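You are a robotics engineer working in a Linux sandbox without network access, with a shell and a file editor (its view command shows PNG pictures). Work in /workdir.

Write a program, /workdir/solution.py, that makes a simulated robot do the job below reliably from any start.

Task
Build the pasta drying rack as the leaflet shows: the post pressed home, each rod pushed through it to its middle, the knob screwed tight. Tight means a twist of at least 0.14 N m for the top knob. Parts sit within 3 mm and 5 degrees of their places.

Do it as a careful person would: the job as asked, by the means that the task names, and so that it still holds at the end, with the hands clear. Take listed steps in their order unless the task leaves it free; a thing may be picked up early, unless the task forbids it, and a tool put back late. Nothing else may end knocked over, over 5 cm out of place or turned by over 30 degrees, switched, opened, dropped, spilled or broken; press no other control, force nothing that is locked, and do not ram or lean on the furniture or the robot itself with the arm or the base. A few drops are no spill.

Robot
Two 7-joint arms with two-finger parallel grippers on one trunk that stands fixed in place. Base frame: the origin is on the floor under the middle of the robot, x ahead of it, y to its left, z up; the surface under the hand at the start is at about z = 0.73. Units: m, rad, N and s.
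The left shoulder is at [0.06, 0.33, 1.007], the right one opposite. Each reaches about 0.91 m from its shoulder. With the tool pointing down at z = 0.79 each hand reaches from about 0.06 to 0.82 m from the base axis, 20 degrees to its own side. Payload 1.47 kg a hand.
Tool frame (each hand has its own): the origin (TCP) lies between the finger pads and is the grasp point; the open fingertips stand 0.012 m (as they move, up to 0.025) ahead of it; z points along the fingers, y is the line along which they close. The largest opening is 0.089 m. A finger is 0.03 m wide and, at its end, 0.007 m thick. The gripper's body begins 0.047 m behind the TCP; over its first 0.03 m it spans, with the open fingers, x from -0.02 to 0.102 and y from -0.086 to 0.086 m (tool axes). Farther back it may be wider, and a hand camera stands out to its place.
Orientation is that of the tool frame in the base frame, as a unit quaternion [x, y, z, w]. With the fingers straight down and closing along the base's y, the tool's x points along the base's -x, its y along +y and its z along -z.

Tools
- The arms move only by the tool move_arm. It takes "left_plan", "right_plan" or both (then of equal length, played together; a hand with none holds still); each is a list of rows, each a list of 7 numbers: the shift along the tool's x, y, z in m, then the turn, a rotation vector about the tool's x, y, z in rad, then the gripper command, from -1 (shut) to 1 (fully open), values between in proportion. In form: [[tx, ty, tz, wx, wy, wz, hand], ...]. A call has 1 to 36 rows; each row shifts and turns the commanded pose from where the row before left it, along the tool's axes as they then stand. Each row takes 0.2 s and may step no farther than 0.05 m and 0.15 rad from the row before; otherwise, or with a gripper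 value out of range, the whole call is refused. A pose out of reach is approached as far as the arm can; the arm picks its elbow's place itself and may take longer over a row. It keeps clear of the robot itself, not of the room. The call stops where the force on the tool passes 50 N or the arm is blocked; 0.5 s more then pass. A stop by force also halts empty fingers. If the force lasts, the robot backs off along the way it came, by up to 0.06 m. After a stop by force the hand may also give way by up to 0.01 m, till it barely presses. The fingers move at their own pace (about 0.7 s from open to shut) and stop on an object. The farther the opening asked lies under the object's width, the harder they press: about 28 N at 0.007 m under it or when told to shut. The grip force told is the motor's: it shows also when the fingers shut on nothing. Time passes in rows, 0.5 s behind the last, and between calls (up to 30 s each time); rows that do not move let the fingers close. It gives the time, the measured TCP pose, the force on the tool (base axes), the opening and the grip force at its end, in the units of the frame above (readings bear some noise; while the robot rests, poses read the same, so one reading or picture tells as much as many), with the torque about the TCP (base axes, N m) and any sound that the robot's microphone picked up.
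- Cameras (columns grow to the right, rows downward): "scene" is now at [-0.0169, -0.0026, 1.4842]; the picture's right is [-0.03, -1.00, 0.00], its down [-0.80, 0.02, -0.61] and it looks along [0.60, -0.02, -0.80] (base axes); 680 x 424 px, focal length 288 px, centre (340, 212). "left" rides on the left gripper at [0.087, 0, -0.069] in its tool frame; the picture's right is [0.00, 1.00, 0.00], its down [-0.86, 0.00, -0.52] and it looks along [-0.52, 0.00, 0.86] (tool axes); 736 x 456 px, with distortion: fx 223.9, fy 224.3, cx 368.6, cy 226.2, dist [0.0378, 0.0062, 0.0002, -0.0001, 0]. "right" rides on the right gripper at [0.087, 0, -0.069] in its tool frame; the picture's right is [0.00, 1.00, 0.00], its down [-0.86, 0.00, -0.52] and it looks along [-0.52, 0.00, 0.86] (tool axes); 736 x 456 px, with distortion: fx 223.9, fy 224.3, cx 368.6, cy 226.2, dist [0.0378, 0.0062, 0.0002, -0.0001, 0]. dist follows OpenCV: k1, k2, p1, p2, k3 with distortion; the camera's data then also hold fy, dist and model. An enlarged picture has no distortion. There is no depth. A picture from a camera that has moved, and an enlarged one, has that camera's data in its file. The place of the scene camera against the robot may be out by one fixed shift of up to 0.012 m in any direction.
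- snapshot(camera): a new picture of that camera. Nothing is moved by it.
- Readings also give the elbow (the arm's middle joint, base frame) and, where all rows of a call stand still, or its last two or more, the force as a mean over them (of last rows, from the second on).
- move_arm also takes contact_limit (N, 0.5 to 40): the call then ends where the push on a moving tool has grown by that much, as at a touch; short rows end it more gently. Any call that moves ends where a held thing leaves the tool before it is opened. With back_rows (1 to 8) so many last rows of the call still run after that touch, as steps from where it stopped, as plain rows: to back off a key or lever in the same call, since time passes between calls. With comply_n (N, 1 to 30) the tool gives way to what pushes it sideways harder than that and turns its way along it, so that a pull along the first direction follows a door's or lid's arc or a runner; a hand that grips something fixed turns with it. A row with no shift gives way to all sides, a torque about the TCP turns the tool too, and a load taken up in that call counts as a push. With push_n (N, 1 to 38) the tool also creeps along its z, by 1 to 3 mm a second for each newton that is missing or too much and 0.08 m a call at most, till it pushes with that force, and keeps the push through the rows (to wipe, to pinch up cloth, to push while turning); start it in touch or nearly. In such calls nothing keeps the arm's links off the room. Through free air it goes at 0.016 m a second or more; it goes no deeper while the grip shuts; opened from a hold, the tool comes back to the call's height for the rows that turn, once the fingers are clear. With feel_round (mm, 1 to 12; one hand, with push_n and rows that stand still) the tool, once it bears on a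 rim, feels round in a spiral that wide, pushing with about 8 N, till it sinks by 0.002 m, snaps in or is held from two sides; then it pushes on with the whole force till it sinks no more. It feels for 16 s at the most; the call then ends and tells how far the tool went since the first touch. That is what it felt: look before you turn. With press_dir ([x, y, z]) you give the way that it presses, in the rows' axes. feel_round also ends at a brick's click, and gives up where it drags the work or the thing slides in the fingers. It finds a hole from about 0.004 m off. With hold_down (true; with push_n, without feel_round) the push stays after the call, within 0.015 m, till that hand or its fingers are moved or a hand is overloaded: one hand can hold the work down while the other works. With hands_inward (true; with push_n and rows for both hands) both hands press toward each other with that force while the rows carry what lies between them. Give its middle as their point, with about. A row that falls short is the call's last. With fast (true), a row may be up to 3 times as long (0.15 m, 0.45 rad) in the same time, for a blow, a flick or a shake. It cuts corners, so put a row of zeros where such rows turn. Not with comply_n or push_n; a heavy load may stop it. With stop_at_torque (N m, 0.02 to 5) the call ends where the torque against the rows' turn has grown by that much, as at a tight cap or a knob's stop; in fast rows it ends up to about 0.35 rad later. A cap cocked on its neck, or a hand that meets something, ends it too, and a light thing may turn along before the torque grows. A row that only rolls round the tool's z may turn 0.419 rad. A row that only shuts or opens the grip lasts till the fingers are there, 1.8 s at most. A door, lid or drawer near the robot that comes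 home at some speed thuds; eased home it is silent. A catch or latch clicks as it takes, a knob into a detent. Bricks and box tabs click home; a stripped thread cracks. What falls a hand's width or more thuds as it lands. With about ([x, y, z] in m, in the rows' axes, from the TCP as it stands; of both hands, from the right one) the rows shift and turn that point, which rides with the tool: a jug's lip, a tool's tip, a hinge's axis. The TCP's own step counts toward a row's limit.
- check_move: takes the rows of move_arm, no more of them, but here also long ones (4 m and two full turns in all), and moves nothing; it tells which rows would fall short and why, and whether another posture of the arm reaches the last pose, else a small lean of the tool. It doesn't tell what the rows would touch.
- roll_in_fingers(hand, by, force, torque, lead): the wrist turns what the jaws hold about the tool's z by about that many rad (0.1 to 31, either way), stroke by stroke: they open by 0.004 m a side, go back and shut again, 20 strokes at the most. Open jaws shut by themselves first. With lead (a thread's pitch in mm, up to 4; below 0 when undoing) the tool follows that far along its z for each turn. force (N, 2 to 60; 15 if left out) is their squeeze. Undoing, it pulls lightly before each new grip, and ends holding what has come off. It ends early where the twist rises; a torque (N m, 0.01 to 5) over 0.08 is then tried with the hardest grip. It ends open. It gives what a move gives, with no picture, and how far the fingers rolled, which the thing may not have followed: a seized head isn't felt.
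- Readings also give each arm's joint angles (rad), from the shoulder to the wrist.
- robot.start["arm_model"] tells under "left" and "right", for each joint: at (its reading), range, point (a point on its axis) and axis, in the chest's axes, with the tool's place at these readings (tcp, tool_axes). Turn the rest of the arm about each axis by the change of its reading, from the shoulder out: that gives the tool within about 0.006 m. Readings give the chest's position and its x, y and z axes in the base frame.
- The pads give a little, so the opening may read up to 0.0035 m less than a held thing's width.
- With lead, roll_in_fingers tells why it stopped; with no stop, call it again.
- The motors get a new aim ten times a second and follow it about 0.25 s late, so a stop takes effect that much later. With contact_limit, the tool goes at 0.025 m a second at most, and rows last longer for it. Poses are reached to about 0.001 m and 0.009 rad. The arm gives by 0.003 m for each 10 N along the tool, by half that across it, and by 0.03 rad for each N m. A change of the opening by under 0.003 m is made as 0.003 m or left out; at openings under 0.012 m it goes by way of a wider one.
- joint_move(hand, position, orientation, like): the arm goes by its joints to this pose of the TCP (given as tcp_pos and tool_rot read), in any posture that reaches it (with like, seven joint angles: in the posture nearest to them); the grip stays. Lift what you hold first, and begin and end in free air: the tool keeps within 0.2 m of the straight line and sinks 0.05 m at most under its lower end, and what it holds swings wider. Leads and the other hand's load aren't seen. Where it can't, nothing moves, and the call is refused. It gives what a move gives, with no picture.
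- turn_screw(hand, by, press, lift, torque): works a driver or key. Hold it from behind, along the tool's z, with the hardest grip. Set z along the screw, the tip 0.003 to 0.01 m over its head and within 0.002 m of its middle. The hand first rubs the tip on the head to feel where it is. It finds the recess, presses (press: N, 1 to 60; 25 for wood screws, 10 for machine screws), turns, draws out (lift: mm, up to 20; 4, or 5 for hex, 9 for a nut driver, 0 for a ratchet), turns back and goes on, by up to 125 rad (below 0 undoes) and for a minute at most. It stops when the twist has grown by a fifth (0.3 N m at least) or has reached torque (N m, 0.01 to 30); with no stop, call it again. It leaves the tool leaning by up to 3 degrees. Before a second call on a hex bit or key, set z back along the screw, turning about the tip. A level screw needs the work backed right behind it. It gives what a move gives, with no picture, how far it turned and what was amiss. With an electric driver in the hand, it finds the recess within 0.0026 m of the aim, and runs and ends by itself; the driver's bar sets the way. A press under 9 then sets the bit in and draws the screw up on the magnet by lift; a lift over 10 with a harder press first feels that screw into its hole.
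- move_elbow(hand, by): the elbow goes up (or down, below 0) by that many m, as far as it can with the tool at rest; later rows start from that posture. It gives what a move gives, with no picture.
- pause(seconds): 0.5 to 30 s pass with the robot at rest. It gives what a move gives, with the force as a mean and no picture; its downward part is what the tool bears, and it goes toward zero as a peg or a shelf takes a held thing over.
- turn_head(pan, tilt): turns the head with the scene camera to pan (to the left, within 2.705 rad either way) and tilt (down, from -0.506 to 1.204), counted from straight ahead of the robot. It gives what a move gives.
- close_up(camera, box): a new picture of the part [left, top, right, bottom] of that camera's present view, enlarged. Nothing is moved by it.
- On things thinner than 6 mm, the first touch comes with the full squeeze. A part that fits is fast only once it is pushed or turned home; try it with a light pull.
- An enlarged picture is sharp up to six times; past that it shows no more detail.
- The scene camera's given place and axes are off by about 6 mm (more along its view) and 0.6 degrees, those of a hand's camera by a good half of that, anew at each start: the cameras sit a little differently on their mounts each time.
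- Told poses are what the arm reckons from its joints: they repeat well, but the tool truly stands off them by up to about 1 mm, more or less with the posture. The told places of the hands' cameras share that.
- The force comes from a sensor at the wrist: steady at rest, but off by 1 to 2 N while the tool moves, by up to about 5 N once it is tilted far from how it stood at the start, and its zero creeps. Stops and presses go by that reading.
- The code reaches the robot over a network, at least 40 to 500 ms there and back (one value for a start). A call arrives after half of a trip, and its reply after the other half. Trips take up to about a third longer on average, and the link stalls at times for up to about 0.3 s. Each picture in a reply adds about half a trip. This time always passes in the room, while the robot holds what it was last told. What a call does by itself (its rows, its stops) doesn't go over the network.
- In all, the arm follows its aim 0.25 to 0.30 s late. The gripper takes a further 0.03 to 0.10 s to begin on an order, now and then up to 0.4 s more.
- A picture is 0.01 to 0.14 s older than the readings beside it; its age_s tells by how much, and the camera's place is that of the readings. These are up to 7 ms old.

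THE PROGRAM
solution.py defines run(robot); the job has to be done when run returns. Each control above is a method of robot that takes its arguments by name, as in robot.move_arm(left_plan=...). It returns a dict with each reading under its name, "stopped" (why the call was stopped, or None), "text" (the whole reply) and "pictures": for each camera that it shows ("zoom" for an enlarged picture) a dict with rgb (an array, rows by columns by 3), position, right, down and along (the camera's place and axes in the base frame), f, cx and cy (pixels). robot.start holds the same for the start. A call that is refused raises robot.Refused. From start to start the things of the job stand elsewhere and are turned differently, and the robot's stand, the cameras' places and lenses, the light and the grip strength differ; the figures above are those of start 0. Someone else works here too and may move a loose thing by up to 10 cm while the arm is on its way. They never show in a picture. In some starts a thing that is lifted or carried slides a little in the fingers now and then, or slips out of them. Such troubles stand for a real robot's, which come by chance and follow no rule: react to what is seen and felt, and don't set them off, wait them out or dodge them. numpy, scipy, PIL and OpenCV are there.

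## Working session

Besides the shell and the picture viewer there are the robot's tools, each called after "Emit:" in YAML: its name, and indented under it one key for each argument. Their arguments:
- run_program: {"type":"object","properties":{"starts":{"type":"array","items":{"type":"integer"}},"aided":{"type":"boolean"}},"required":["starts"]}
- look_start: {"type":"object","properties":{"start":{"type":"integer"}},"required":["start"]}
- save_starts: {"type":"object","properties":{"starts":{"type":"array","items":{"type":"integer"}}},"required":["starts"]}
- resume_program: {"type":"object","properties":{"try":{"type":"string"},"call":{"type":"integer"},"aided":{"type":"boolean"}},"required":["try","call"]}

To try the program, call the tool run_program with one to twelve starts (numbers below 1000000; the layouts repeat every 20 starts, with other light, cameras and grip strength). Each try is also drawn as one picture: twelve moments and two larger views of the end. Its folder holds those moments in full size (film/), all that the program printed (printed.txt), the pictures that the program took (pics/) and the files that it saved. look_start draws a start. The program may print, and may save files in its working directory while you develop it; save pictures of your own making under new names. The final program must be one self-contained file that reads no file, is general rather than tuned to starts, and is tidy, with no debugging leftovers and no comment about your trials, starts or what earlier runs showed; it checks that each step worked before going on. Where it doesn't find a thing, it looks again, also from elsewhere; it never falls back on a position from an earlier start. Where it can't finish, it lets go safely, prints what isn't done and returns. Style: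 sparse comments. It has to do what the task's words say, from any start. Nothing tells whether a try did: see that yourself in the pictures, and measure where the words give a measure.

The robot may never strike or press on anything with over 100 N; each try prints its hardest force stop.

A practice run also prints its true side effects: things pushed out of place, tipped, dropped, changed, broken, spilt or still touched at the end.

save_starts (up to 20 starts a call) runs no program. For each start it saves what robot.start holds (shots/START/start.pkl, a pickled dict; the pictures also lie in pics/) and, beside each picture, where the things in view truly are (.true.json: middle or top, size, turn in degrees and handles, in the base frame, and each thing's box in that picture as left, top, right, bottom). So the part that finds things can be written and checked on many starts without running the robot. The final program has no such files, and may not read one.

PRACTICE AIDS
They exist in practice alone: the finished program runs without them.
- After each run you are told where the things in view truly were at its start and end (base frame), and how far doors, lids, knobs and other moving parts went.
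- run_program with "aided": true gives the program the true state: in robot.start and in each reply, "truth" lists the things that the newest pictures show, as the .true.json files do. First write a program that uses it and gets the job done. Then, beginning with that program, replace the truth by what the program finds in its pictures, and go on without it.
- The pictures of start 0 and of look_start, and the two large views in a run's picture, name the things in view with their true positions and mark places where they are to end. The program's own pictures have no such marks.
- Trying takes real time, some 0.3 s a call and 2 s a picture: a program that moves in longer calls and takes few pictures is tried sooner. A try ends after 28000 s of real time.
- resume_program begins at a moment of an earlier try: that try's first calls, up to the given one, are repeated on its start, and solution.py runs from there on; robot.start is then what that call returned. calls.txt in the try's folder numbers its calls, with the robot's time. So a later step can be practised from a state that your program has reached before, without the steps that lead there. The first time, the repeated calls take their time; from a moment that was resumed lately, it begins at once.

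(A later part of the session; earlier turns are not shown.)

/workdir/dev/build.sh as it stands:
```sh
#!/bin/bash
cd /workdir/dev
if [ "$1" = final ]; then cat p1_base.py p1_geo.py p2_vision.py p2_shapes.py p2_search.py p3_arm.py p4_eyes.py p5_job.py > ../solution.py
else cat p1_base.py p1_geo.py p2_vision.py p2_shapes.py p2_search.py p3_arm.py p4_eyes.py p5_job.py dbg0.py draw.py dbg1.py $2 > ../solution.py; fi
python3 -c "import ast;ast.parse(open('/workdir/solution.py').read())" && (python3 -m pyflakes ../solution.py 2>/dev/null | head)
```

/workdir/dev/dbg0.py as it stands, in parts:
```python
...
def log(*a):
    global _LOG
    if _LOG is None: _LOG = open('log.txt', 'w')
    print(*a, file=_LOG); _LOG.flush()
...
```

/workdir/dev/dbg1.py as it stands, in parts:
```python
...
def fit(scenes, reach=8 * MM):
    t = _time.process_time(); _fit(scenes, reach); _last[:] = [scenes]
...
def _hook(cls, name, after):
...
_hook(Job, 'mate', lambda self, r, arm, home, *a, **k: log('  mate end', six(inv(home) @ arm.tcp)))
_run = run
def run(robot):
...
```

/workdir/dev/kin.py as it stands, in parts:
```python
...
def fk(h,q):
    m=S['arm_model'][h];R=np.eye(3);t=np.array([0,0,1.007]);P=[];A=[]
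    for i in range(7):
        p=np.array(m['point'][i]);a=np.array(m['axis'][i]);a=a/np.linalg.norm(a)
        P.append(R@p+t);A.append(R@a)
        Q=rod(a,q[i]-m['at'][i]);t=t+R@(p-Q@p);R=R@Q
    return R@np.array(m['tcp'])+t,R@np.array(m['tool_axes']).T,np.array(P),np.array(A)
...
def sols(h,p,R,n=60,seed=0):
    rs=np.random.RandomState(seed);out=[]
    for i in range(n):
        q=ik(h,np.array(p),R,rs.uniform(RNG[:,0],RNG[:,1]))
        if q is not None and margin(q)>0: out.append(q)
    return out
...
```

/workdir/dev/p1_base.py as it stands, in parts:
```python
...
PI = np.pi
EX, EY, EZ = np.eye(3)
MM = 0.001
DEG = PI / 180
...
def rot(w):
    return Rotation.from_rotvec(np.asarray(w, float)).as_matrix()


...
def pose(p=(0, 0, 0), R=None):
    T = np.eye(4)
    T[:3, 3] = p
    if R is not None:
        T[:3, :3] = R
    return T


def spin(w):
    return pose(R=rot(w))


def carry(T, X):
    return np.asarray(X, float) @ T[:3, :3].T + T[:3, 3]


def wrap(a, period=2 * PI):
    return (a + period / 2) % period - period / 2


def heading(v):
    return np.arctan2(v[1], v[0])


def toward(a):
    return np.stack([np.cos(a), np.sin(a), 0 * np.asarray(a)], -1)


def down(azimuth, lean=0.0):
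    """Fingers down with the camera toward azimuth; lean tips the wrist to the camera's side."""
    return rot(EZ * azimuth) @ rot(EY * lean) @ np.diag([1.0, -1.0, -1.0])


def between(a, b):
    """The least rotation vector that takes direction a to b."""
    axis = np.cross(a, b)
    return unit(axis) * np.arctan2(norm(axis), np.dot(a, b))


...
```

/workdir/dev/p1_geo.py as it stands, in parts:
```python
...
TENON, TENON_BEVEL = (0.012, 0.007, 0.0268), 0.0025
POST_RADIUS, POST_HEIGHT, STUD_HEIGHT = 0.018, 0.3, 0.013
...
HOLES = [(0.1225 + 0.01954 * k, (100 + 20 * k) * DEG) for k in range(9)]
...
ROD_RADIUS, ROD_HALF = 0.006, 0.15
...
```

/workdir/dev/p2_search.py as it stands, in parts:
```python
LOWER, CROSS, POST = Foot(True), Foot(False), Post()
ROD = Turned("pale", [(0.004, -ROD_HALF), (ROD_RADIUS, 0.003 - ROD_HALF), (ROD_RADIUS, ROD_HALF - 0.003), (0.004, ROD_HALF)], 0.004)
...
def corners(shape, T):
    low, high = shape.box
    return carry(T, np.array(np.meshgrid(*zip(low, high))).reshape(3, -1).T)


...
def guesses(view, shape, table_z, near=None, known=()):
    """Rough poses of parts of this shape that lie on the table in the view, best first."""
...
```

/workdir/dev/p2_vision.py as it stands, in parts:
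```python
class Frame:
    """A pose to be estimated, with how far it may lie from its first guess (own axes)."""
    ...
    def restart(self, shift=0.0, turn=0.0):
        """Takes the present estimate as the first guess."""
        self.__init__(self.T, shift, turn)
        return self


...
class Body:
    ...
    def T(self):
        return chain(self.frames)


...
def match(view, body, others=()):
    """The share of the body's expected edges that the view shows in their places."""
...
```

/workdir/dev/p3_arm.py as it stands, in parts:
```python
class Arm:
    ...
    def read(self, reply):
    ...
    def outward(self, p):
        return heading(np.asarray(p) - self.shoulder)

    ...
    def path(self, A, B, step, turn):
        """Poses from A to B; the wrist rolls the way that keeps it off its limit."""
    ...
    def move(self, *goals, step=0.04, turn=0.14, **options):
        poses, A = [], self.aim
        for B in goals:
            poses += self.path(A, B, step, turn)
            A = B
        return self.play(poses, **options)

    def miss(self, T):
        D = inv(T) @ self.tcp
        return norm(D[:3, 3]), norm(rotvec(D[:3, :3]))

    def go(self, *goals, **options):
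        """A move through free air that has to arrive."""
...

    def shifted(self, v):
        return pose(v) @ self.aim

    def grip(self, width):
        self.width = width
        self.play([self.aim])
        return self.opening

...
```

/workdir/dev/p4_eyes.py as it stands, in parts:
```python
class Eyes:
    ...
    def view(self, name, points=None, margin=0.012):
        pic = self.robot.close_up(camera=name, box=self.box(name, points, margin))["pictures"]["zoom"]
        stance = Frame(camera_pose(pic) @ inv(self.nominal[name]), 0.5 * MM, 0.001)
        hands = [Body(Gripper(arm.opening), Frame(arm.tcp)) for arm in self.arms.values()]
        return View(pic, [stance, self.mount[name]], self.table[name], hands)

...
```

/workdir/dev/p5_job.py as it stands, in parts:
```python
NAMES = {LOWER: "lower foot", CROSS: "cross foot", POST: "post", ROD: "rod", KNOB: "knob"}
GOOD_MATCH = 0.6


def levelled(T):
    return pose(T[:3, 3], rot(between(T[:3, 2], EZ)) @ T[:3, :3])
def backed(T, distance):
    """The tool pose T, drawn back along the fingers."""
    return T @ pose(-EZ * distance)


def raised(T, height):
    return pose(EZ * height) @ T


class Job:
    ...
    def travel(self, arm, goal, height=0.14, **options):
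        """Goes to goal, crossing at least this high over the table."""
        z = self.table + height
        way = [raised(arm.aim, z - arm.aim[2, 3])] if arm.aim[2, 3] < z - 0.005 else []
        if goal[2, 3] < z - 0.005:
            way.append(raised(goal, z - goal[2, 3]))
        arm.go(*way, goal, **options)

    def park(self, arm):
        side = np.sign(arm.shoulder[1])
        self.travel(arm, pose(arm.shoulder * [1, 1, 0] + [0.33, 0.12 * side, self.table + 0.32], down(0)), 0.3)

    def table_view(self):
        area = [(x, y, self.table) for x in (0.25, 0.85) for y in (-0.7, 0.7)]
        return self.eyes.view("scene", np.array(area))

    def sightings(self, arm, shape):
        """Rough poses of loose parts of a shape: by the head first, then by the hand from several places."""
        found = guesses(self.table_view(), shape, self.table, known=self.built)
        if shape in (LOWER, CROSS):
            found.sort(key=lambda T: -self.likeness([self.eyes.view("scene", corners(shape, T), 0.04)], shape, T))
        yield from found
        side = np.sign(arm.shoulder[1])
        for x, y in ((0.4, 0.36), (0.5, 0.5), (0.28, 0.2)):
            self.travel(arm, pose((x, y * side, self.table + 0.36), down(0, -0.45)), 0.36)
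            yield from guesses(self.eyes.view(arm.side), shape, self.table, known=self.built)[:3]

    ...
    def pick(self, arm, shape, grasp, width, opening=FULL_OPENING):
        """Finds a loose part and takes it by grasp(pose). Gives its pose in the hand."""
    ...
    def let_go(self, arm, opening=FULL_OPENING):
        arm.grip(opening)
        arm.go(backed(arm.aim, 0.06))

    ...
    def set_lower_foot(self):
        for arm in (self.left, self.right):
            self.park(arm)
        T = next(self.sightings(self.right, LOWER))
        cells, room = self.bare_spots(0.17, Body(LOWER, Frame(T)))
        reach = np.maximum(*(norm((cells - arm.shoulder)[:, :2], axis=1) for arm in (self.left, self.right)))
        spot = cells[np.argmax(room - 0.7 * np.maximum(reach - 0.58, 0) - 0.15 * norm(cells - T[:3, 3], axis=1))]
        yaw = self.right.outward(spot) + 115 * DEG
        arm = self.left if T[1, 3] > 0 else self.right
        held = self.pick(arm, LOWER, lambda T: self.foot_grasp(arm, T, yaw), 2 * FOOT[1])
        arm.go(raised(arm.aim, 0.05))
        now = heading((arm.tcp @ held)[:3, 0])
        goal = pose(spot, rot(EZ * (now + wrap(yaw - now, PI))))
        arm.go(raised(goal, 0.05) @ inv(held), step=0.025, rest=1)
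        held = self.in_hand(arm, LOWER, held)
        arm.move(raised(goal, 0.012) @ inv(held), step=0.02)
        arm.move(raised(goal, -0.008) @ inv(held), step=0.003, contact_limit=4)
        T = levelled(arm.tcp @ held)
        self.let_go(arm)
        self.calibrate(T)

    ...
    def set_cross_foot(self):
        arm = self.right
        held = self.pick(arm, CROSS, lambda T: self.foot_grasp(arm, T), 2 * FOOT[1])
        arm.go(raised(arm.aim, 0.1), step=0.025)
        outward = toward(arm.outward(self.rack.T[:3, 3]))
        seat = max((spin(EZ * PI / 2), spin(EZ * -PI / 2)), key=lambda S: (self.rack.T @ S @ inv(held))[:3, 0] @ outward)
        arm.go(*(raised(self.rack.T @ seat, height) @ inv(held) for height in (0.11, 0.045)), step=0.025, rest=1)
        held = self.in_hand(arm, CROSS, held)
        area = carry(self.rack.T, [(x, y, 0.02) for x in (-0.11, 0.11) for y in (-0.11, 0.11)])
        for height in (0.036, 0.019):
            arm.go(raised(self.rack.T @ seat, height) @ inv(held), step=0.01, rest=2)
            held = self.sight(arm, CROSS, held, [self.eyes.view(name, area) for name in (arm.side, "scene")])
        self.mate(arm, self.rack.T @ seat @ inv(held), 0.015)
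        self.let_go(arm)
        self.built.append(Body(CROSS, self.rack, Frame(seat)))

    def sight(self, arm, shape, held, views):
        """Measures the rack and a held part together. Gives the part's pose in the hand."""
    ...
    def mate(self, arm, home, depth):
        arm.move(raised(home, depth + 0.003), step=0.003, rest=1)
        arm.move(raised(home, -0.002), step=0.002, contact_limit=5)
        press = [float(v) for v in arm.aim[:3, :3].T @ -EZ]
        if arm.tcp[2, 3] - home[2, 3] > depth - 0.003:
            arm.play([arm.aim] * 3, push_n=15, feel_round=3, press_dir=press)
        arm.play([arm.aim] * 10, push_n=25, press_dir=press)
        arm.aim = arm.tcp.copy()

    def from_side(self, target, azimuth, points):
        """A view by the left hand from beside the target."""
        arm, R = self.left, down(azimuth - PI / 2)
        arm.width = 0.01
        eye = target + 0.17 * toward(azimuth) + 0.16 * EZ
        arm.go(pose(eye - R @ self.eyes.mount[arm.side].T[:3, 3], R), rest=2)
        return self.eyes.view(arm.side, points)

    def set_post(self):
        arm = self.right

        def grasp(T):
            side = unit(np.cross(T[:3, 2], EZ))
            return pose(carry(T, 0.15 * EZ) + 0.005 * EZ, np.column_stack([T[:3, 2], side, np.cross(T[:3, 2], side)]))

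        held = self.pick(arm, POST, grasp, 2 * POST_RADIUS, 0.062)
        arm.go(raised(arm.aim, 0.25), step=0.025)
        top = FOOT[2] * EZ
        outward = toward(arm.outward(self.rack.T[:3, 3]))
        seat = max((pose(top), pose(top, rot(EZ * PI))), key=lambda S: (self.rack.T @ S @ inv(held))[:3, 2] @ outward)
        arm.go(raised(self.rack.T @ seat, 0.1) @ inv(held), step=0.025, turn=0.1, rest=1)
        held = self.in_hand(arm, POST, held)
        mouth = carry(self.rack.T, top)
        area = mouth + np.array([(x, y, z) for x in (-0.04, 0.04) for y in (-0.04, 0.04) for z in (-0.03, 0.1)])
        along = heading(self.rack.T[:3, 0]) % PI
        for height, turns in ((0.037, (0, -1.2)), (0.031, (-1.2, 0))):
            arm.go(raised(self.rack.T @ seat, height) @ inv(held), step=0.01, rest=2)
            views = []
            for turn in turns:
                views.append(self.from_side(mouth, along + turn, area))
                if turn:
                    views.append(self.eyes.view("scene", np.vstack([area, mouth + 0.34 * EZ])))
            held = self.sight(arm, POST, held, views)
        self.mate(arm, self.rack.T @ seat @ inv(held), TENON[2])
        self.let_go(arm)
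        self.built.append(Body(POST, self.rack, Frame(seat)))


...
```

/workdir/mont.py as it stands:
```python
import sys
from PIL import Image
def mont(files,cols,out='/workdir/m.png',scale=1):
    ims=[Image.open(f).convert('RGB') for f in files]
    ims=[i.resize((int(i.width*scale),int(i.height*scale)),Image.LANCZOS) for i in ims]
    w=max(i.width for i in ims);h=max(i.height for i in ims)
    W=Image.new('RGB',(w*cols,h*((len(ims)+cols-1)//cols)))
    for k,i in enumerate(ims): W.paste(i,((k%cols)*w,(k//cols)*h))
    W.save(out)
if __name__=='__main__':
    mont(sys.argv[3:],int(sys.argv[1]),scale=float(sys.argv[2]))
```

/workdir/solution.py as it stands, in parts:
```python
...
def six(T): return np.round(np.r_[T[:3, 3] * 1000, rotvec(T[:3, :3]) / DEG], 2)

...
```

```bash
cd /workdir && cat > lg.sh <<'E'
#!/bin/bash
# lg.sh run from to
d=$(ls -d /workdir/runs/$1*); awk -v a=${2:-0} -v b=${3:-99999} '{ if (match($0,/^#[0-9]+/)) n=substr($0,2,RLENGTH-1)+0; if (n>=a && n<=b) print }' $d/log.txt | grep -v '^#[0-9]* pic' | sed 's/array(//g; s/, /,/g; s/  */ /g' | cut -c1-${4:-330}
E
chmod +x lg.sh; ./lg.sh 007 44
```

```text
#45 t=78.5 R n=13 p=[0.4269,0.0283,0.8624] F=[0.7,0.3,0.1] T=[-0.03,0.09,-0.06] op=0.0888/0.1 q=[0.3,0.6,0.8,1.8,-0.9,1.4,2.5] 
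#47 t=80.6 R n=6 p=[0.4721,-0.0487,0.8462] F=[-0.2,-0.1,0.5] T=[0.01,-0.05,-0.01] op=0.0888/0.1 q=[-0.4,0.5,1.0,2.1,-0.4,0.8,1.8] 
#49 t=84.8 R n=16 p=[0.3881,-0.45,1.0495] F=[0.5,0.5,0.8] T=[-0.04,0.05,-0.01] op=0.0888/0.0 q=[-0.7,-0.5,0.3,2.2,0.1,1.4,-0.5] 
 calib [482.1 -69.71 729.11 -0.04 -0.03 147.19] {'left': [ 2.24, 1.74, 1.17,-0. , 0.17,-0.05]),'right': [ 4.23, 2.24,-2.95, 0.3 ,-0.21, 0.01]),'scene': [ 12.47,-14.31, -5.07, -0.63, -0.35, -0.26])}
 d003 calib [[0.97],[0.97],[0.96],[0.97],[0.96],[0.96],[0.97],[0.95],[0.96],[0.9],[0.97]]
#53 t=88.5 R n=5 p=[0.4456,-0.4201,0.9263] F=[0.0,0.1,0.7] T=[-0.02,0.02,0.01] op=0.0888/0.1 q=[-0.6,-0.4,0.4,2.6,0.4,0.6,-0.5] 
 examine cross foot ([ 517.07,-420.83, 736.78, -0.24, -0.14, 0.21]),[ 0.517 ,-0.4208, 0.7518]))
#56 t=91.4 R n=4 p=[0.4708,-0.4208,0.8332] F=[0.3,0.0,0.7] T=[0.0,0.02,0.0] op=0.0888/0.1 q=[-0.7,0.1,0.5,2.4,-0.0,0.7,-0.2] 
#58 t=95.2 R n=5 contact_limit=6 p=[0.4705,-0.4205,0.7641] F=[-0.2,0.2,0.3] T=[-0.03,-0.04,0.0] op=0.0888/0.1 q=[-0.7,0.3,0.4,2.4,-0.2,0.5,-0.1] 
#59 t=97.0 R n=1 p=[0.4703,-0.4205,0.7642] F=[-0.31,0.22,0.9] T=[-0.02,-0.12,-0.02] op=0.0459/27.8 q=[-0.7,0.3,0.4,2.4,-0.2,0.5,-0.1] 
 held [ 46.32 0.44 27.7 -179.98 0.1 -0.26]
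 d004 take [[0.96],[0.96]]
#60 t=98.5 R n=4 p=[0.4701,-0.4204,0.8638] F=[0.0,0.3,-1.5] T=[-0.05,0.09,-0.01] op=0.0459/28.2 q=[-0.7,-0.0,0.5,2.4,0.0,0.8,-0.2] 
#61 t=102.6 R n=17 p=[0.4551,-0.1076,0.8014] F=[0.4,0.1,-1.3] T=[-0.06,0.09,0.0] op=0.0459/27.5 q=[-0.3,0.3,0.8,2.3,-0.4,0.6,-0.2] 
 in hand [-0.35 -0.33 1.09 -0.31 0.22 -0.08]
 d005 inhand [[0.94]]
#63 t=104.4 R n=4 p=[0.4549,-0.1079,0.7918] F=[0.13,-0.01,-1.26] T=[-0.07,0.07,0.0] op=0.0459/28.0 q=[-0.3,0.3,0.8,2.3,-0.4,0.6,-0.2] 
 sight: held moved [ 0.1 0.29 -0.52 0.12 0.03 0.14] rack [482.35 -69.26 729.38 -0.06 -0.03 147.16] rel [ 1.78 0.9 35.92 -0.19 -0.33 -89.8 ]
 d006 sight [[0.88,0.93],[0.94,0.94]]
#66 t=106.5 R n=4 p=[0.4554,-0.1076,0.7756] F=[0.42,0.0,-1.34] T=[-0.04,0.09,0.0] op=0.0459/27.4 q=[-0.2,0.4,0.7,2.3,-0.4,0.6,-0.2] 
 sight: held moved [-0.08 0.32 0.14 0.07 -0.12 -0.05] rack [482.18 -69.54 729.47 -0.07 -0.07 147.15] rel [ 1.86 0.14 19.77 -0.2 -0.46 -89.84]
 d007 sight [[0.88,0.93],[0.94,0.94]]
#69 t=108.1 R n=2 p=[0.4554,-0.1077,0.7747] F=[0.4,-0.2,-1.2] T=[-0.03,0.1,-0.01] op=0.0459/27.8 q=[-0.2,0.4,0.7,2.3,-0.4,0.6,-0.2] 
#70 t=111.0 R n=11 contact_limit=5 p=[0.4559,-0.1075,0.756] F=[0.4,0.8,0.9] T=[0.11,-0.07,0.06] op=0.0459/27.5 q=[-0.2,0.4,0.7,2.3,-0.5,0.6,-0.1] 
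#71 t=113.7 R n=10 push_n=25 press_dir=[-0.01 0. 1. ] p=[0.4563,-0.1067,0.7539] F=[-6.43,-3.58,21.29] T=[-0.11,0.3,-0.1] op=0.0459/28.0 q=[-0.2,0.4,0.7,2.3,-0.5,0.6,-0.1] 
 mate end [ 0.87 -1.39 2.28 -0.07 0.16 -0.16]
#72 t=115.8 R n=1 p=[0.4557,-0.1073,0.7542] F=[0.29,-0.28,0.03] T=[0.05,0.03,0.0] op=0.0888/0.1 q=[-0.2,0.4,0.7,2.3,-0.5,0.6,-0.1] 
#73 t=116.9 R n=2 p=[0.4556,-0.1083,0.8043] F=[0.4,-0.3,0.0] T=[0.04,0.05,0.0] op=0.0888/0.0 q=[-0.3,0.3,0.8,2.3,-0.3,0.7,-0.2] 
#74 t=117.8 R n=1 p=[0.4554,-0.1073,0.814] F=[0.2,0.2,0.3] T=[-0.02,0.01,0.0] op=0.0888/0.0 q=[-0.3,0.3,0.8,2.3,-0.3,0.7,-0.3] 
#76 t=121.8 R n=11 p=[0.4043,-0.3231,0.9322] F=[0.3,-0.1,0.5] T=[0.03,0.06,0.01] op=0.0617/0.1 q=[-0.5,-0.7,0.5,2.8,0.5,0.7,-0.3] 
 examine post ([ 336.57,-327.9 , 759.64, 73.22, 66.32, 73.98]),[ 0.4732,-0.3273, 0.7605]))
#79 t=125.3 R n=5 p=[0.4861,-0.327,0.835] F=[-0.1,-0.6,0.5] T=[0.09,0.0,-0.01] op=0.0617/0.0 q=[-0.7,0.1,0.7,2.4,-0.1,0.7,0.1] 
#81 t=129.2 R n=4 contact_limit=6 p=[0.4859,-0.327,0.7652] F=[0.3,-0.3,0.3] T=[0.06,0.04,0.0] op=0.0617/0.0 q=[-0.7,0.3,0.6,2.4,-0.4,0.5,0.3] 
#82 t=131.0 R n=1 p=[0.4858,-0.3271,0.7653] F=[0.23,-0.28,0.48] T=[0.06,0.15,0.02] op=0.0353/28.0 q=[-0.7,0.3,0.6,2.4,-0.4,0.5,0.3] 
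 held [-149.48 0.86 4.36 -64.75 72.12 -65.04]
 d008 take [[0.97],[0.95]]
#83 t=133.8 R n=10 p=[0.4853,-0.3277,1.0158] F=[0.3,-0.2,-1.7] T=[0.04,0.03,0.0] op=0.0353/28.0 q=[-0.8,-0.2,0.7,2.1,0.2,1.2,-0.1] 
#84 t=138.3 R n=19 p=[0.4788,-0.0733,1.0084] F=[-0.1,-0.5,-2.0] T=[0.0,0.0,0.04] op=0.0353/27.8 q=[-0.2,-0.3,0.5,2.7,2.5,1.1,-2.7] 
 in hand [-0.39 1.79 -0.73 0.29 0.04 0.21]
 d009 inhand [[0.9]]
#86 t=141.1 R n=9 p=[0.48,-0.0721,0.9464] F=[0.04,0.01,-1.55] T=[-0.08,0.07,0.01] op=0.0353/27.7 q=[-0.2,-0.0,0.5,2.7,2.5,1.2,-2.9] 
#87 t=145.2 L n=16 p=[0.2906,-0.0473,0.8484] F=[0.04,-0.77,-0.44] T=[0.02,0.03,-0.01] op=0.0092/0.1 q=[-0.7,-0.8,1.6,2.2,1.0,1.1,1.3] 
#89 t=148.3 L n=11 p=[0.4331,0.1165,0.8488] F=[0.18,-0.01,-0.2] T=[0.0,-0.02,-0.01] op=0.0092/0.1 q=[-1.2,-0.5,1.7,2.3,0.6,0.9,-0.1] 
 sight: held moved [ 0.43 1.65 1.43 -0.08 -0.53 0.11] rack [480.83 -70.62 729.39 -0.11 0. 147.41] rel [-0.33 -0.1 68.24 -0.09 -0.8 -0.29]
 d010 sight [[0.81,0.9,0.84],[0.93,0.96,0.81],[0.75,0.95,0.95]]
#92 t=150.3 R n=3 p=[0.4786,-0.0706,0.9388] F=[-0.24,0.16,-1.83] T=[-0.03,0.04,-0.03] op=0.0353/28.1 q=[-0.2,0.0,0.5,2.7,2.5,1.2,-2.9] 
#93 t=151.6 L n=3 p=[0.433,0.1164,0.8488] F=[-0.01,-0.17,-0.19] T=[0.02,0.0,-0.01] op=0.0092/0.1 q=[-1.2,-0.5,1.7,2.3,0.6,0.9,-0.1] 
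#96 t=155.0 L n=11 p=[0.2906,-0.0471,0.8482] F=[-0.32,-0.47,-0.16] T=[0.05,-0.01,-0.01] op=0.0092/0.0 q=[-0.7,-0.8,1.6,2.2,1.0,1.1,1.3] 
#97 t=156.3 L n=3 p=[0.292,-0.047,0.8497] F=[0.0,-0.16,-0.16] T=[0.02,0.02,-0.01] op=0.0092/0.2 q=[-0.7,-0.8,1.6,2.2,1.0,1.1,1.3] 
 sight: held moved [-0.15 0.21 -0.22 0.11 -0.03 0.36] rack [480.81 -70.66 729.41 -0.14 0.04 147.42] rel [-0.27 -0.05 60.41 0.14 -0.18 -0.12]
 d011 sight [[0.94,0.96,0.68],[0.74,0.87,0.93],[0.86,0.94,0.87]]
#99 t=157.9 R n=2 p=[0.4784,-0.0708,0.938] F=[-0.2,-0.3,-1.4] T=[-0.06,0.06,0.01] op=0.0353/28.1 q=[-0.2,0.0,0.5,2.7,2.5,1.2,-2.9] 
#100 t=161.9 R n=16 contact_limit=5 p=[0.4794,-0.0706,0.911] F=[-0.7,-0.3,0.2] T=[0.0,0.07,-0.01] op=0.0353/28.0 q=[-0.2,0.2,0.5,2.7,2.5,1.3,-3.0] ['stopped in row 16 (right hand): touch']
#101 t=164.8 R n=10 push_n=25 press_dir=[-1. -0. -0.] p=[0.48,-0.0688,0.909] F=[-4.64,-0.74,19.79] T=[0.18,0.08,-0.03] op=0.0353/28.4 q=[-0.2,0.2,0.5,2.7,2.5,1.3,-3.1] ['heard: snap']
 mate end [ 0.59 0.59 2.77 -0.16 1.37 -0.2 ]
#102 t=167.5 R n=1 p=[0.4801,-0.0691,0.909] F=[-0.26,-0.06,0.01] T=[0.02,0.0,-0.04] op=0.0884/0.1 q=[-0.2,0.2,0.4,2.7,2.5,1.3,-3.1] 
#103 t=168.6 R n=2 p=[0.44,-0.1174,0.8972] F=[-0.2,-0.1,0.3] T=[-0.03,0.04,-0.02] op=0.0884/0.1 q=[-0.2,0.1,0.4,2.9,2.4,1.4,-3.0] 
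#104 t=169.6 R n=1 p=[0.4422,-0.1149,0.9077] F=[-0.4,0.1,0.6] T=[-0.05,0.06,-0.04] op=0.0884/0.1 q=[-0.2,0.1,0.4,2.9,2.4,1.4,-3.0] 
```

View /workdir/runs/007_start7/film.png

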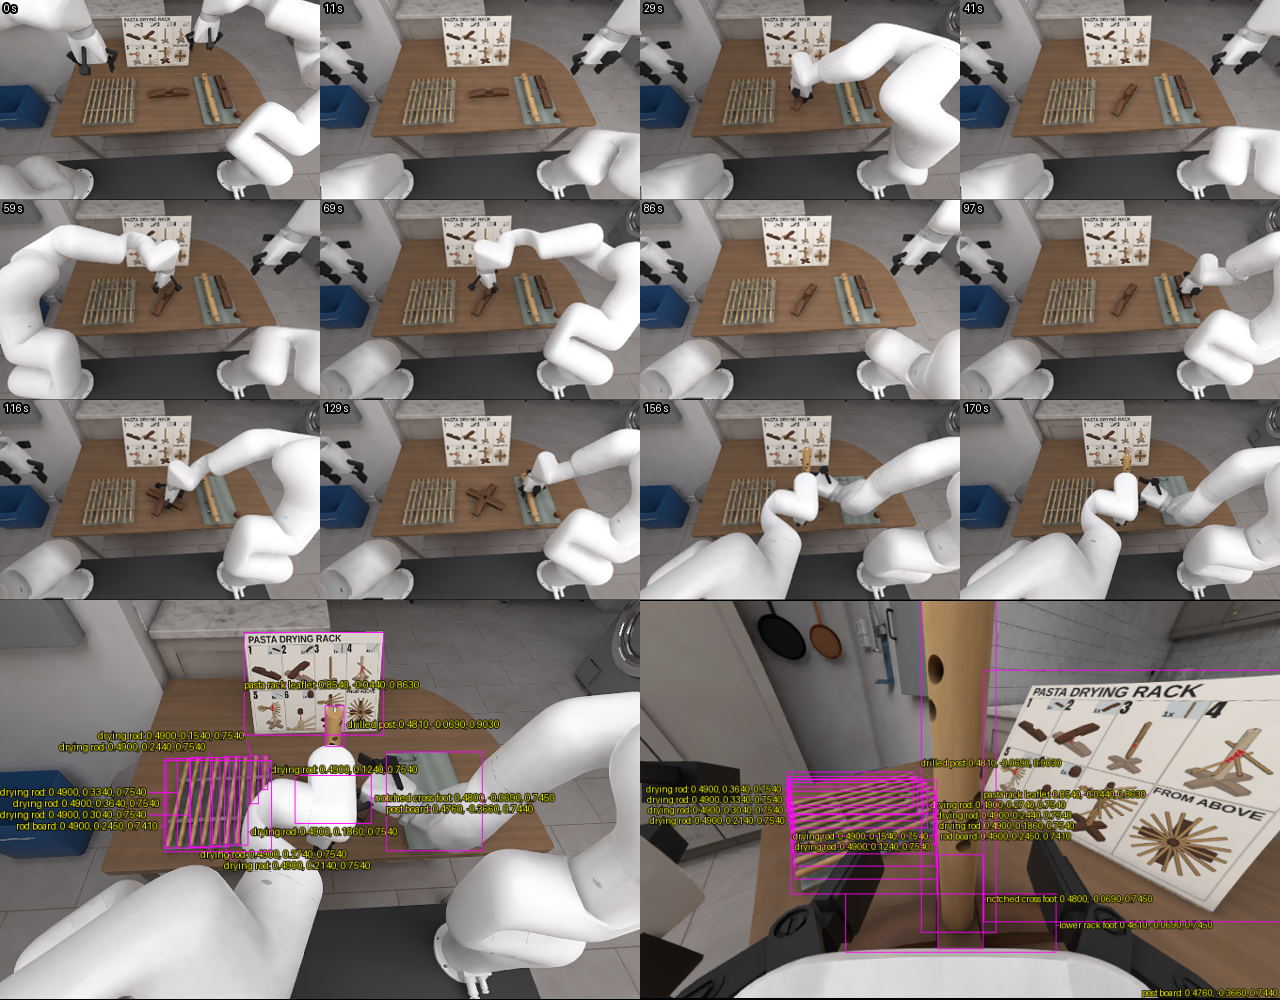

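```bash
cd /workdir && python3 - <<'E'
import sys; sys.path.insert(0,'dev')
from kin import *
np.set_printoptions(precision=2,suppress=True,linewidth=200)
for p in [(0.44,0.03),(0.44,-0.12),(0.5,-0.07),(0.57,-0.02),(0.6,-0.17)]:
  for psi in (70,90):
    a=np.radians(psi); z=np.array([np.cos(a),np.sin(a),0]); x=np.array([0,0,1.]); R=np.column_stack([x,np.cross(z,x),z])
    s=[q for q in sols('right',(*p,0.91),R,60) if q[5]>0 and fk('right',q)[2][3][2]>1.2 and abs(q[0])<1.5]
    s.sort(key=lambda q:fk('right',q)[2][3][1])
    print(p,psi,len(s),*[(q,fk('right',q)[2][3]) for q in (s[0],s[-1])])
E
python3 mont.py 3 0.6 runs/007_start7/d011_*.jpg
```

```text
(0.44, 0.03) 70 3 (array([ 0.33,  0.24,  0.12,  2.56,  2.33,  1.3 , -2.91]), array([ 0.17, -0.29,  1.28])) (array([ 1.16,  0.3 , -0.7 ,  2.58,  2.42,  1.45, -2.78]), array([ 0.14, -0.23,  1.27]))
(0.44, 0.03) 90 5 (array([-0.63,  0.66,  1.01,  2.32,  1.61,  0.97, -2.81]), array([ 0.25, -0.41,  1.22])) (array([ 0.78,  0.42, -0.49,  2.35,  1.95,  1.61, -2.69]), array([ 0.19, -0.23,  1.26]))
(0.44, -0.12) 70 4 (array([-0.98,  0.28,  0.93,  2.66,  1.77,  1.28, -2.9 ]), array([ 0.16, -0.4 ,  1.28])) (array([ 0.88,  0.27, -0.92,  2.69,  1.94,  1.68, -2.8 ]), array([ 0.16, -0.27,  1.28]))
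(0.44, -0.12) 90 4 (array([-0.95,  0.51,  0.88,  2.41,  1.29,  1.27, -2.69]), array([ 0.19, -0.45,  1.25])) (array([ 0.7 ,  0.5 , -0.84,  2.4 ,  1.64,  1.93, -2.75]), array([ 0.22, -0.25,  1.25]))
(0.5, -0.07) 70 5 (array([-0.82,  0.51,  0.96,  2.44,  1.85,  1.05, -2.92]), array([ 0.21, -0.43,  1.25])) (array([ 0.85,  0.39, -0.75,  2.49,  2.12,  1.62, -2.71]), array([ 0.18, -0.24,  1.26]))
(0.5, -0.07) 90 4 (array([-0.77,  0.68,  0.88,  2.21,  1.32,  1.13, -2.62]), array([ 0.24, -0.45,  1.21])) (array([ 0.89,  0.73, -0.95,  2.22,  1.92,  2.03, -2.58]), array([ 0.23, -0.19,  1.21]))
(0.57, -0.02) 70 5 (array([-0.61,  0.71,  0.92,  2.15,  1.86,  0.88, -2.89]), array([ 0.26, -0.42,  1.21])) (array([ 1.02,  0.65, -0.85,  2.24,  2.34,  1.65, -2.51]), array([ 0.2 , -0.18,  1.22]))
(0.57, -0.02) 90 1 (array([ 0.09,  0.63,  0.06,  1.91,  1.66,  1.47, -2.55]), array([ 0.27, -0.31,  1.21])) (array([ 0.09,  0.63,  0.06,  1.91,  1.66,  1.47, -2.55]), array([ 0.27, -0.31,  1.21]))
(0.6, -0.17) 70 5 (array([-0.91,  0.74,  0.88,  2.11,  1.45,  1.02, -2.65]), array([ 0.23, -0.48,  1.2 ])) (array([ 0.59,  0.69, -0.82,  2.14,  2.04,  1.86, -2.53]), array([ 0.26, -0.24,  1.21]))Traceback (most recent call last):
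  File "<stdin>", line 9, in <module>
IndexError: list index out of range
```

View /workdir/m.png

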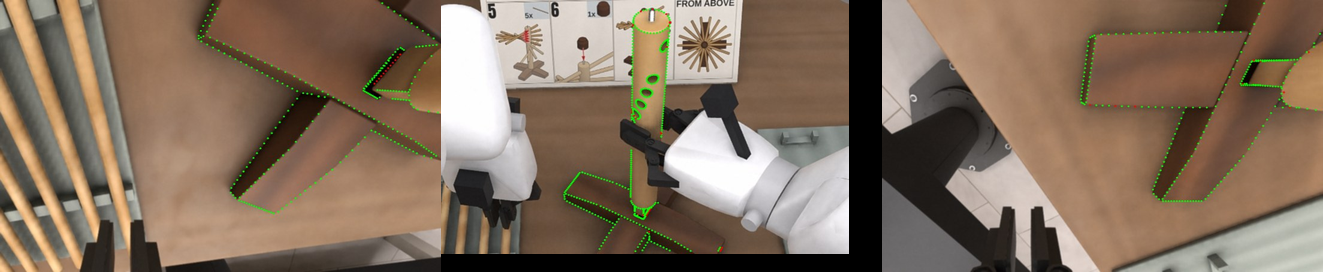

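```bash
cd /workdir && python3 - <<'E'
s=open('dev/p3_arm.py').read()
s=s.replace('''    def shifted(self, v):
        return pose(v) @ self.aim
''','''    def trim(self, goal, step=0.01):
        """A short move that ends as near to goal as the arm can."""
        self.go(goal, step=step, rest=2)
        for _ in range(3):
            far, off = self.miss(goal)
            if far < 0.5 * MM and off < 0.006:
                break
            self.aim = self.tcp.copy()
            self.move(goal, rest=2)
        self.aim = goal.copy()
''')
open('dev/p3_arm.py','w').write(s)

s=open('dev/p5_job.py').read()
s=s.replace("GOOD_MATCH = 0.6\n","GOOD_MATCH = 0.6\nENTRY = 95 * DEG\nOVERHANG = 0.115\n")
s=s.replace("yaw = self.right.outward(spot) + 115 * DEG","yaw = ENTRY - HOLES[0][1]")
s=s.replace("            arm.go(raised(self.rack.T @ seat, height) @ inv(held), step=0.01, rest=2)","            arm.trim(raised(self.rack.T @ seat, height) @ inv(held))")
s=s.replace("        arm.move(raised(home, depth + 0.003), step=0.003, rest=1)\n","        arm.trim(raised(home, depth + 0.003), 0.003)\n")
s=s.replace('''        arm, R = self.left, down(azimuth - PI / 2)
        arm.width = 0.01
        eye = target + 0.17 * toward(azimuth) + 0.16 * EZ
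''','''        arm, R = self.left, down(azimuth - PI / 2) @ rot(EX * 0.35)
        arm.width = 0.01
        eye = target + 0.17 * toward(azimuth) + 0.15 * EZ
''')
a=s.index("        along = heading(self.rack.T[:3, 0]) % PI")
s=s[:a]+'''        for height, azimuths in ((0.037, (2.3, 1.3)), (0.031, (1.3,))):
            arm.trim(raised(self.rack.T @ seat, height) @ inv(held))
            views = [self.from_side(mouth, azimuth, area) for azimuth in azimuths]
            views.append(self.eyes.view("scene", np.vstack([area, mouth + 0.34 * EZ])))
            held = self.sight(arm, POST, held, views)
        self.mate(arm, self.rack.T @ seat @ inv(held), TENON[2])
        self.let_go(arm)
        self.post = Body(POST, self.rack, Frame(seat))
        self.built.append(self.post)
        self.park(self.left)
        arm.go(backed(arm.aim, 0.05))
        arm.go(raised(arm.aim, 0.12))
        self.park(arm)

    def rack_points(self):
        return carry(self.rack.T, [(x, y, z) for x in (-0.12, 0.12) for y in (-0.12, 0.12) for z in (0, 0.34)])

    def measure_rack(self, views):
        self.rack.restart([0.004, 0.004, 0.001], [0.003, 0.003, 0.03])
        fit([(view, self.built) for view in views], 5 * MM)
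        self.rack.restart()

    def turn_rack(self, k):
        """The right hand takes the post by its top, turns hole k to the entry side and holds it there."""
        arm = self.right
        turn = wrap(ENTRY - heading(self.post.T[:3, :3] @ toward(HOLES[k][1])) + 1.0, PI) - 1.0
        top = carry(self.post.T, (POST_HEIGHT - 0.015) * EZ)
        start, end = pose(top, down(ENTRY - PI - turn)), pose(top, down(ENTRY - PI))
        if norm((arm.aim[:3, 3] - top)[:2]) > 0.01:
            arm.width = 0.07
            self.travel(arm, raised(start, 0.07), 0.39)
            arm.move(start, step=0.02, contact_limit=6)
        else:
            arm.grip(0.05)
        arm.trim(start)
        arm.grip(0)
        arm.move(end, turn=0.07, rest=1)
        self.rack.T = pose(top, rot(EZ * turn)) @ pose(-top) @ self.rack.T
        arm.move(raised(end, -0.003), step=0.002, rest=2)

    def rod_grasp(self, T):
        back = T[:3, 2] * np.sign(T[:3, 2] @ toward(self.left.outward(T[:3, 3]) + 0.5))
        room = T[2, 3] - self.table
        lean, depth = (0.2, 0.0145) if room > 0.02 else (0.05, 0.0215)
        R = rot(between(toward(heading(back)), back)) @ down(heading(back), lean)
        return pose(T[:3, 3] - (ROD_HALF - OVERHANG) * back - depth * R[:, 2], R)

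    def set_rod(self, k):
        arm = self.left
        self.turn_rack(k)
        held = self.pick(arm, ROD, self.rod_grasp, 2 * ROD_RADIUS, 0.021)
        if held[0, 2] < 0:
            held = held @ spin(EX * PI)
        height, angle = HOLES[k]
        out = toward(angle) * np.sign(self.post.T[:3, :3] @ toward(angle) @ toward(ENTRY))
        seat = pose(height * EZ, np.column_stack([np.cross(EZ, out), EZ, out]))

        def holding(gap):
            """The tool pose with the rod's tip this far before the post."""
            R = seat[:3, :3] @ rot(EZ * (heading(-(inv(held))[:3, 2]) * -1 + PI / 2))
            return self.post.T @ pose(seat[:3, 3] + (POST_RADIUS + gap + ROD_HALF) * out, R) @ inv(held)

        arm.go(raised(arm.aim, 0.03), step=0.01)
        arm.go(raised(arm.aim, holding(0)[2, 3] + 0.03 - arm.aim[2, 3]), raised(holding(0.03), 0.03), step=0.03, turn=0.12)
        for gap in (0.012, 0.005):
            arm.trim(holding(gap))
            mouth = carry(self.post.T, seat[:3, 3] + POST_RADIUS * out)
            views = [self.eyes.view(arm.side), self.eyes.view(arm.side, np.array([mouth, arm.tcp[:3, 3]]), 0.03),
                     self.eyes.view("scene", np.vstack([self.rack_points(), corners(ROD, arm.tcp @ held)]))]
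            held = self.sight(arm, ROD, held, views)
        arm.trim(holding(0.003))
        for gap in np.arange(-0.003, -0.045, -0.006):
            if arm.move(holding(gap), step=0.002, contact_limit=12, rest=3):
                break
        self.eyes.view(arm.side), self.eyes.view("scene", self.rack_points())


def run(robot):
    job = Job(robot)
    job.set_lower_foot()
    job.set_cross_foot()
    job.set_post()
    job.set_rod(0)
'''
s=s.replace('''        found = guesses(self.table_view(), shape, self.table, known=self.built)
''','''        found = guesses(self.table_view(), shape, self.table, known=self.built)
        if shape is ROD:
            found.sort(key=lambda T: norm(T[:2, 3] - self.rack.T[:2, 3]))
''')
open('dev/p5_job.py','w').write(s)
s=open('dev/dbg1.py').read()
s=s.replace("_run = run","""_hook(Arm, 'trim', lambda self, r, goal, *a, **k: log('  trim', six(inv(goal) @ self.tcp)))
_run = run""")
open('dev/dbg1.py','w').write(s)
E
dev/build.sh
```

```text
(no output)
```

Emit:
run_program:
  starts: [7]

```text
start 7: the program ran to its end; ended at 272 s after 174 calls; force stops 0; side effects: pasta post is still touched; pasta rod is still touched; picture: runs/008_start7/film.png
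truly, at the start (base frame, m): lower rack foot middle [0.52, -0.096, 0.745], turned -89.0 degrees; notched cross foot middle [0.516, -0.421, 0.753], turned -90.0 degrees; drying rod middle [0.49, 0.364, 0.754], turned 0.0 degrees; drying rod middle [0.49, 0.334, 0.754], turned 0.0 degrees; drying rod middle [0.49, 0.304, 0.754], turned 0.0 degrees; drying rod middle [0.49, 0.274, 0.754], turned 0.0 degrees; drying rod middle [0.49, 0.244, 0.754], turned 0.0 degrees; drying rod middle [0.49, 0.214, 0.754], turned 0.0 degrees; drying rod middle [0.49, 0.186, 0.754], turned 0.0 degrees; drying rod middle [0.49, 0.154, 0.754], turned 0.0 degrees; drying rod middle [0.49, 0.124, 0.754], turned 0.0 degrees; drilled post middle [0.479, -0.328, 0.762], turned -90.0 degrees; top knob middle [0.349, -0.452, 0.753], turned -105.0 degrees; post board middle [0.476, -0.366, 0.744], turned -90.0 degrees; rod board middle [0.49, 0.245, 0.741], turned -90.0 degrees; pasta rack leaflet middle [0.854, -0.044, 0.863], turned -91.0 degrees
truly, at the end (base frame, m): lower rack foot middle [0.482, -0.071, 0.745], turned -5.0 degrees; notched cross foot middle [0.483, -0.07, 0.745], turned -5.0 degrees; drying rod middle [0.49, 0.364, 0.754], turned 0.0 degrees; drying rod middle [0.49, 0.334, 0.754], turned 0.0 degrees; drying rod middle [0.49, 0.304, 0.754], turned 0.0 degrees; drying rod middle [0.49, 0.274, 0.754], turned 0.0 degrees; drying rod middle [0.49, 0.244, 0.754], turned 0.0 degrees; drying rod middle [0.49, 0.214, 0.754], turned 0.0 degrees; drying rod middle [0.49, 0.186, 0.754], turned 0.0 degrees; drying rod middle [0.49, 0.156, 0.754], turned 0.0 degrees; drying rod middle [0.472, 0.054, 0.881], turned 95.0 degrees; drilled post middle [0.482, -0.071, 0.903],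 turned -5.0 degrees; rod board middle [0.49, 0.245, 0.741], turned -90.0 degrees; pasta rack leaflet middle [0.854, -0.044, 0.863], turned -91.0 degrees; post board middle [0.476, -0.366, 0.744], turned -90.0 degrees
rod: the grasp missed
rod: it has moved
```

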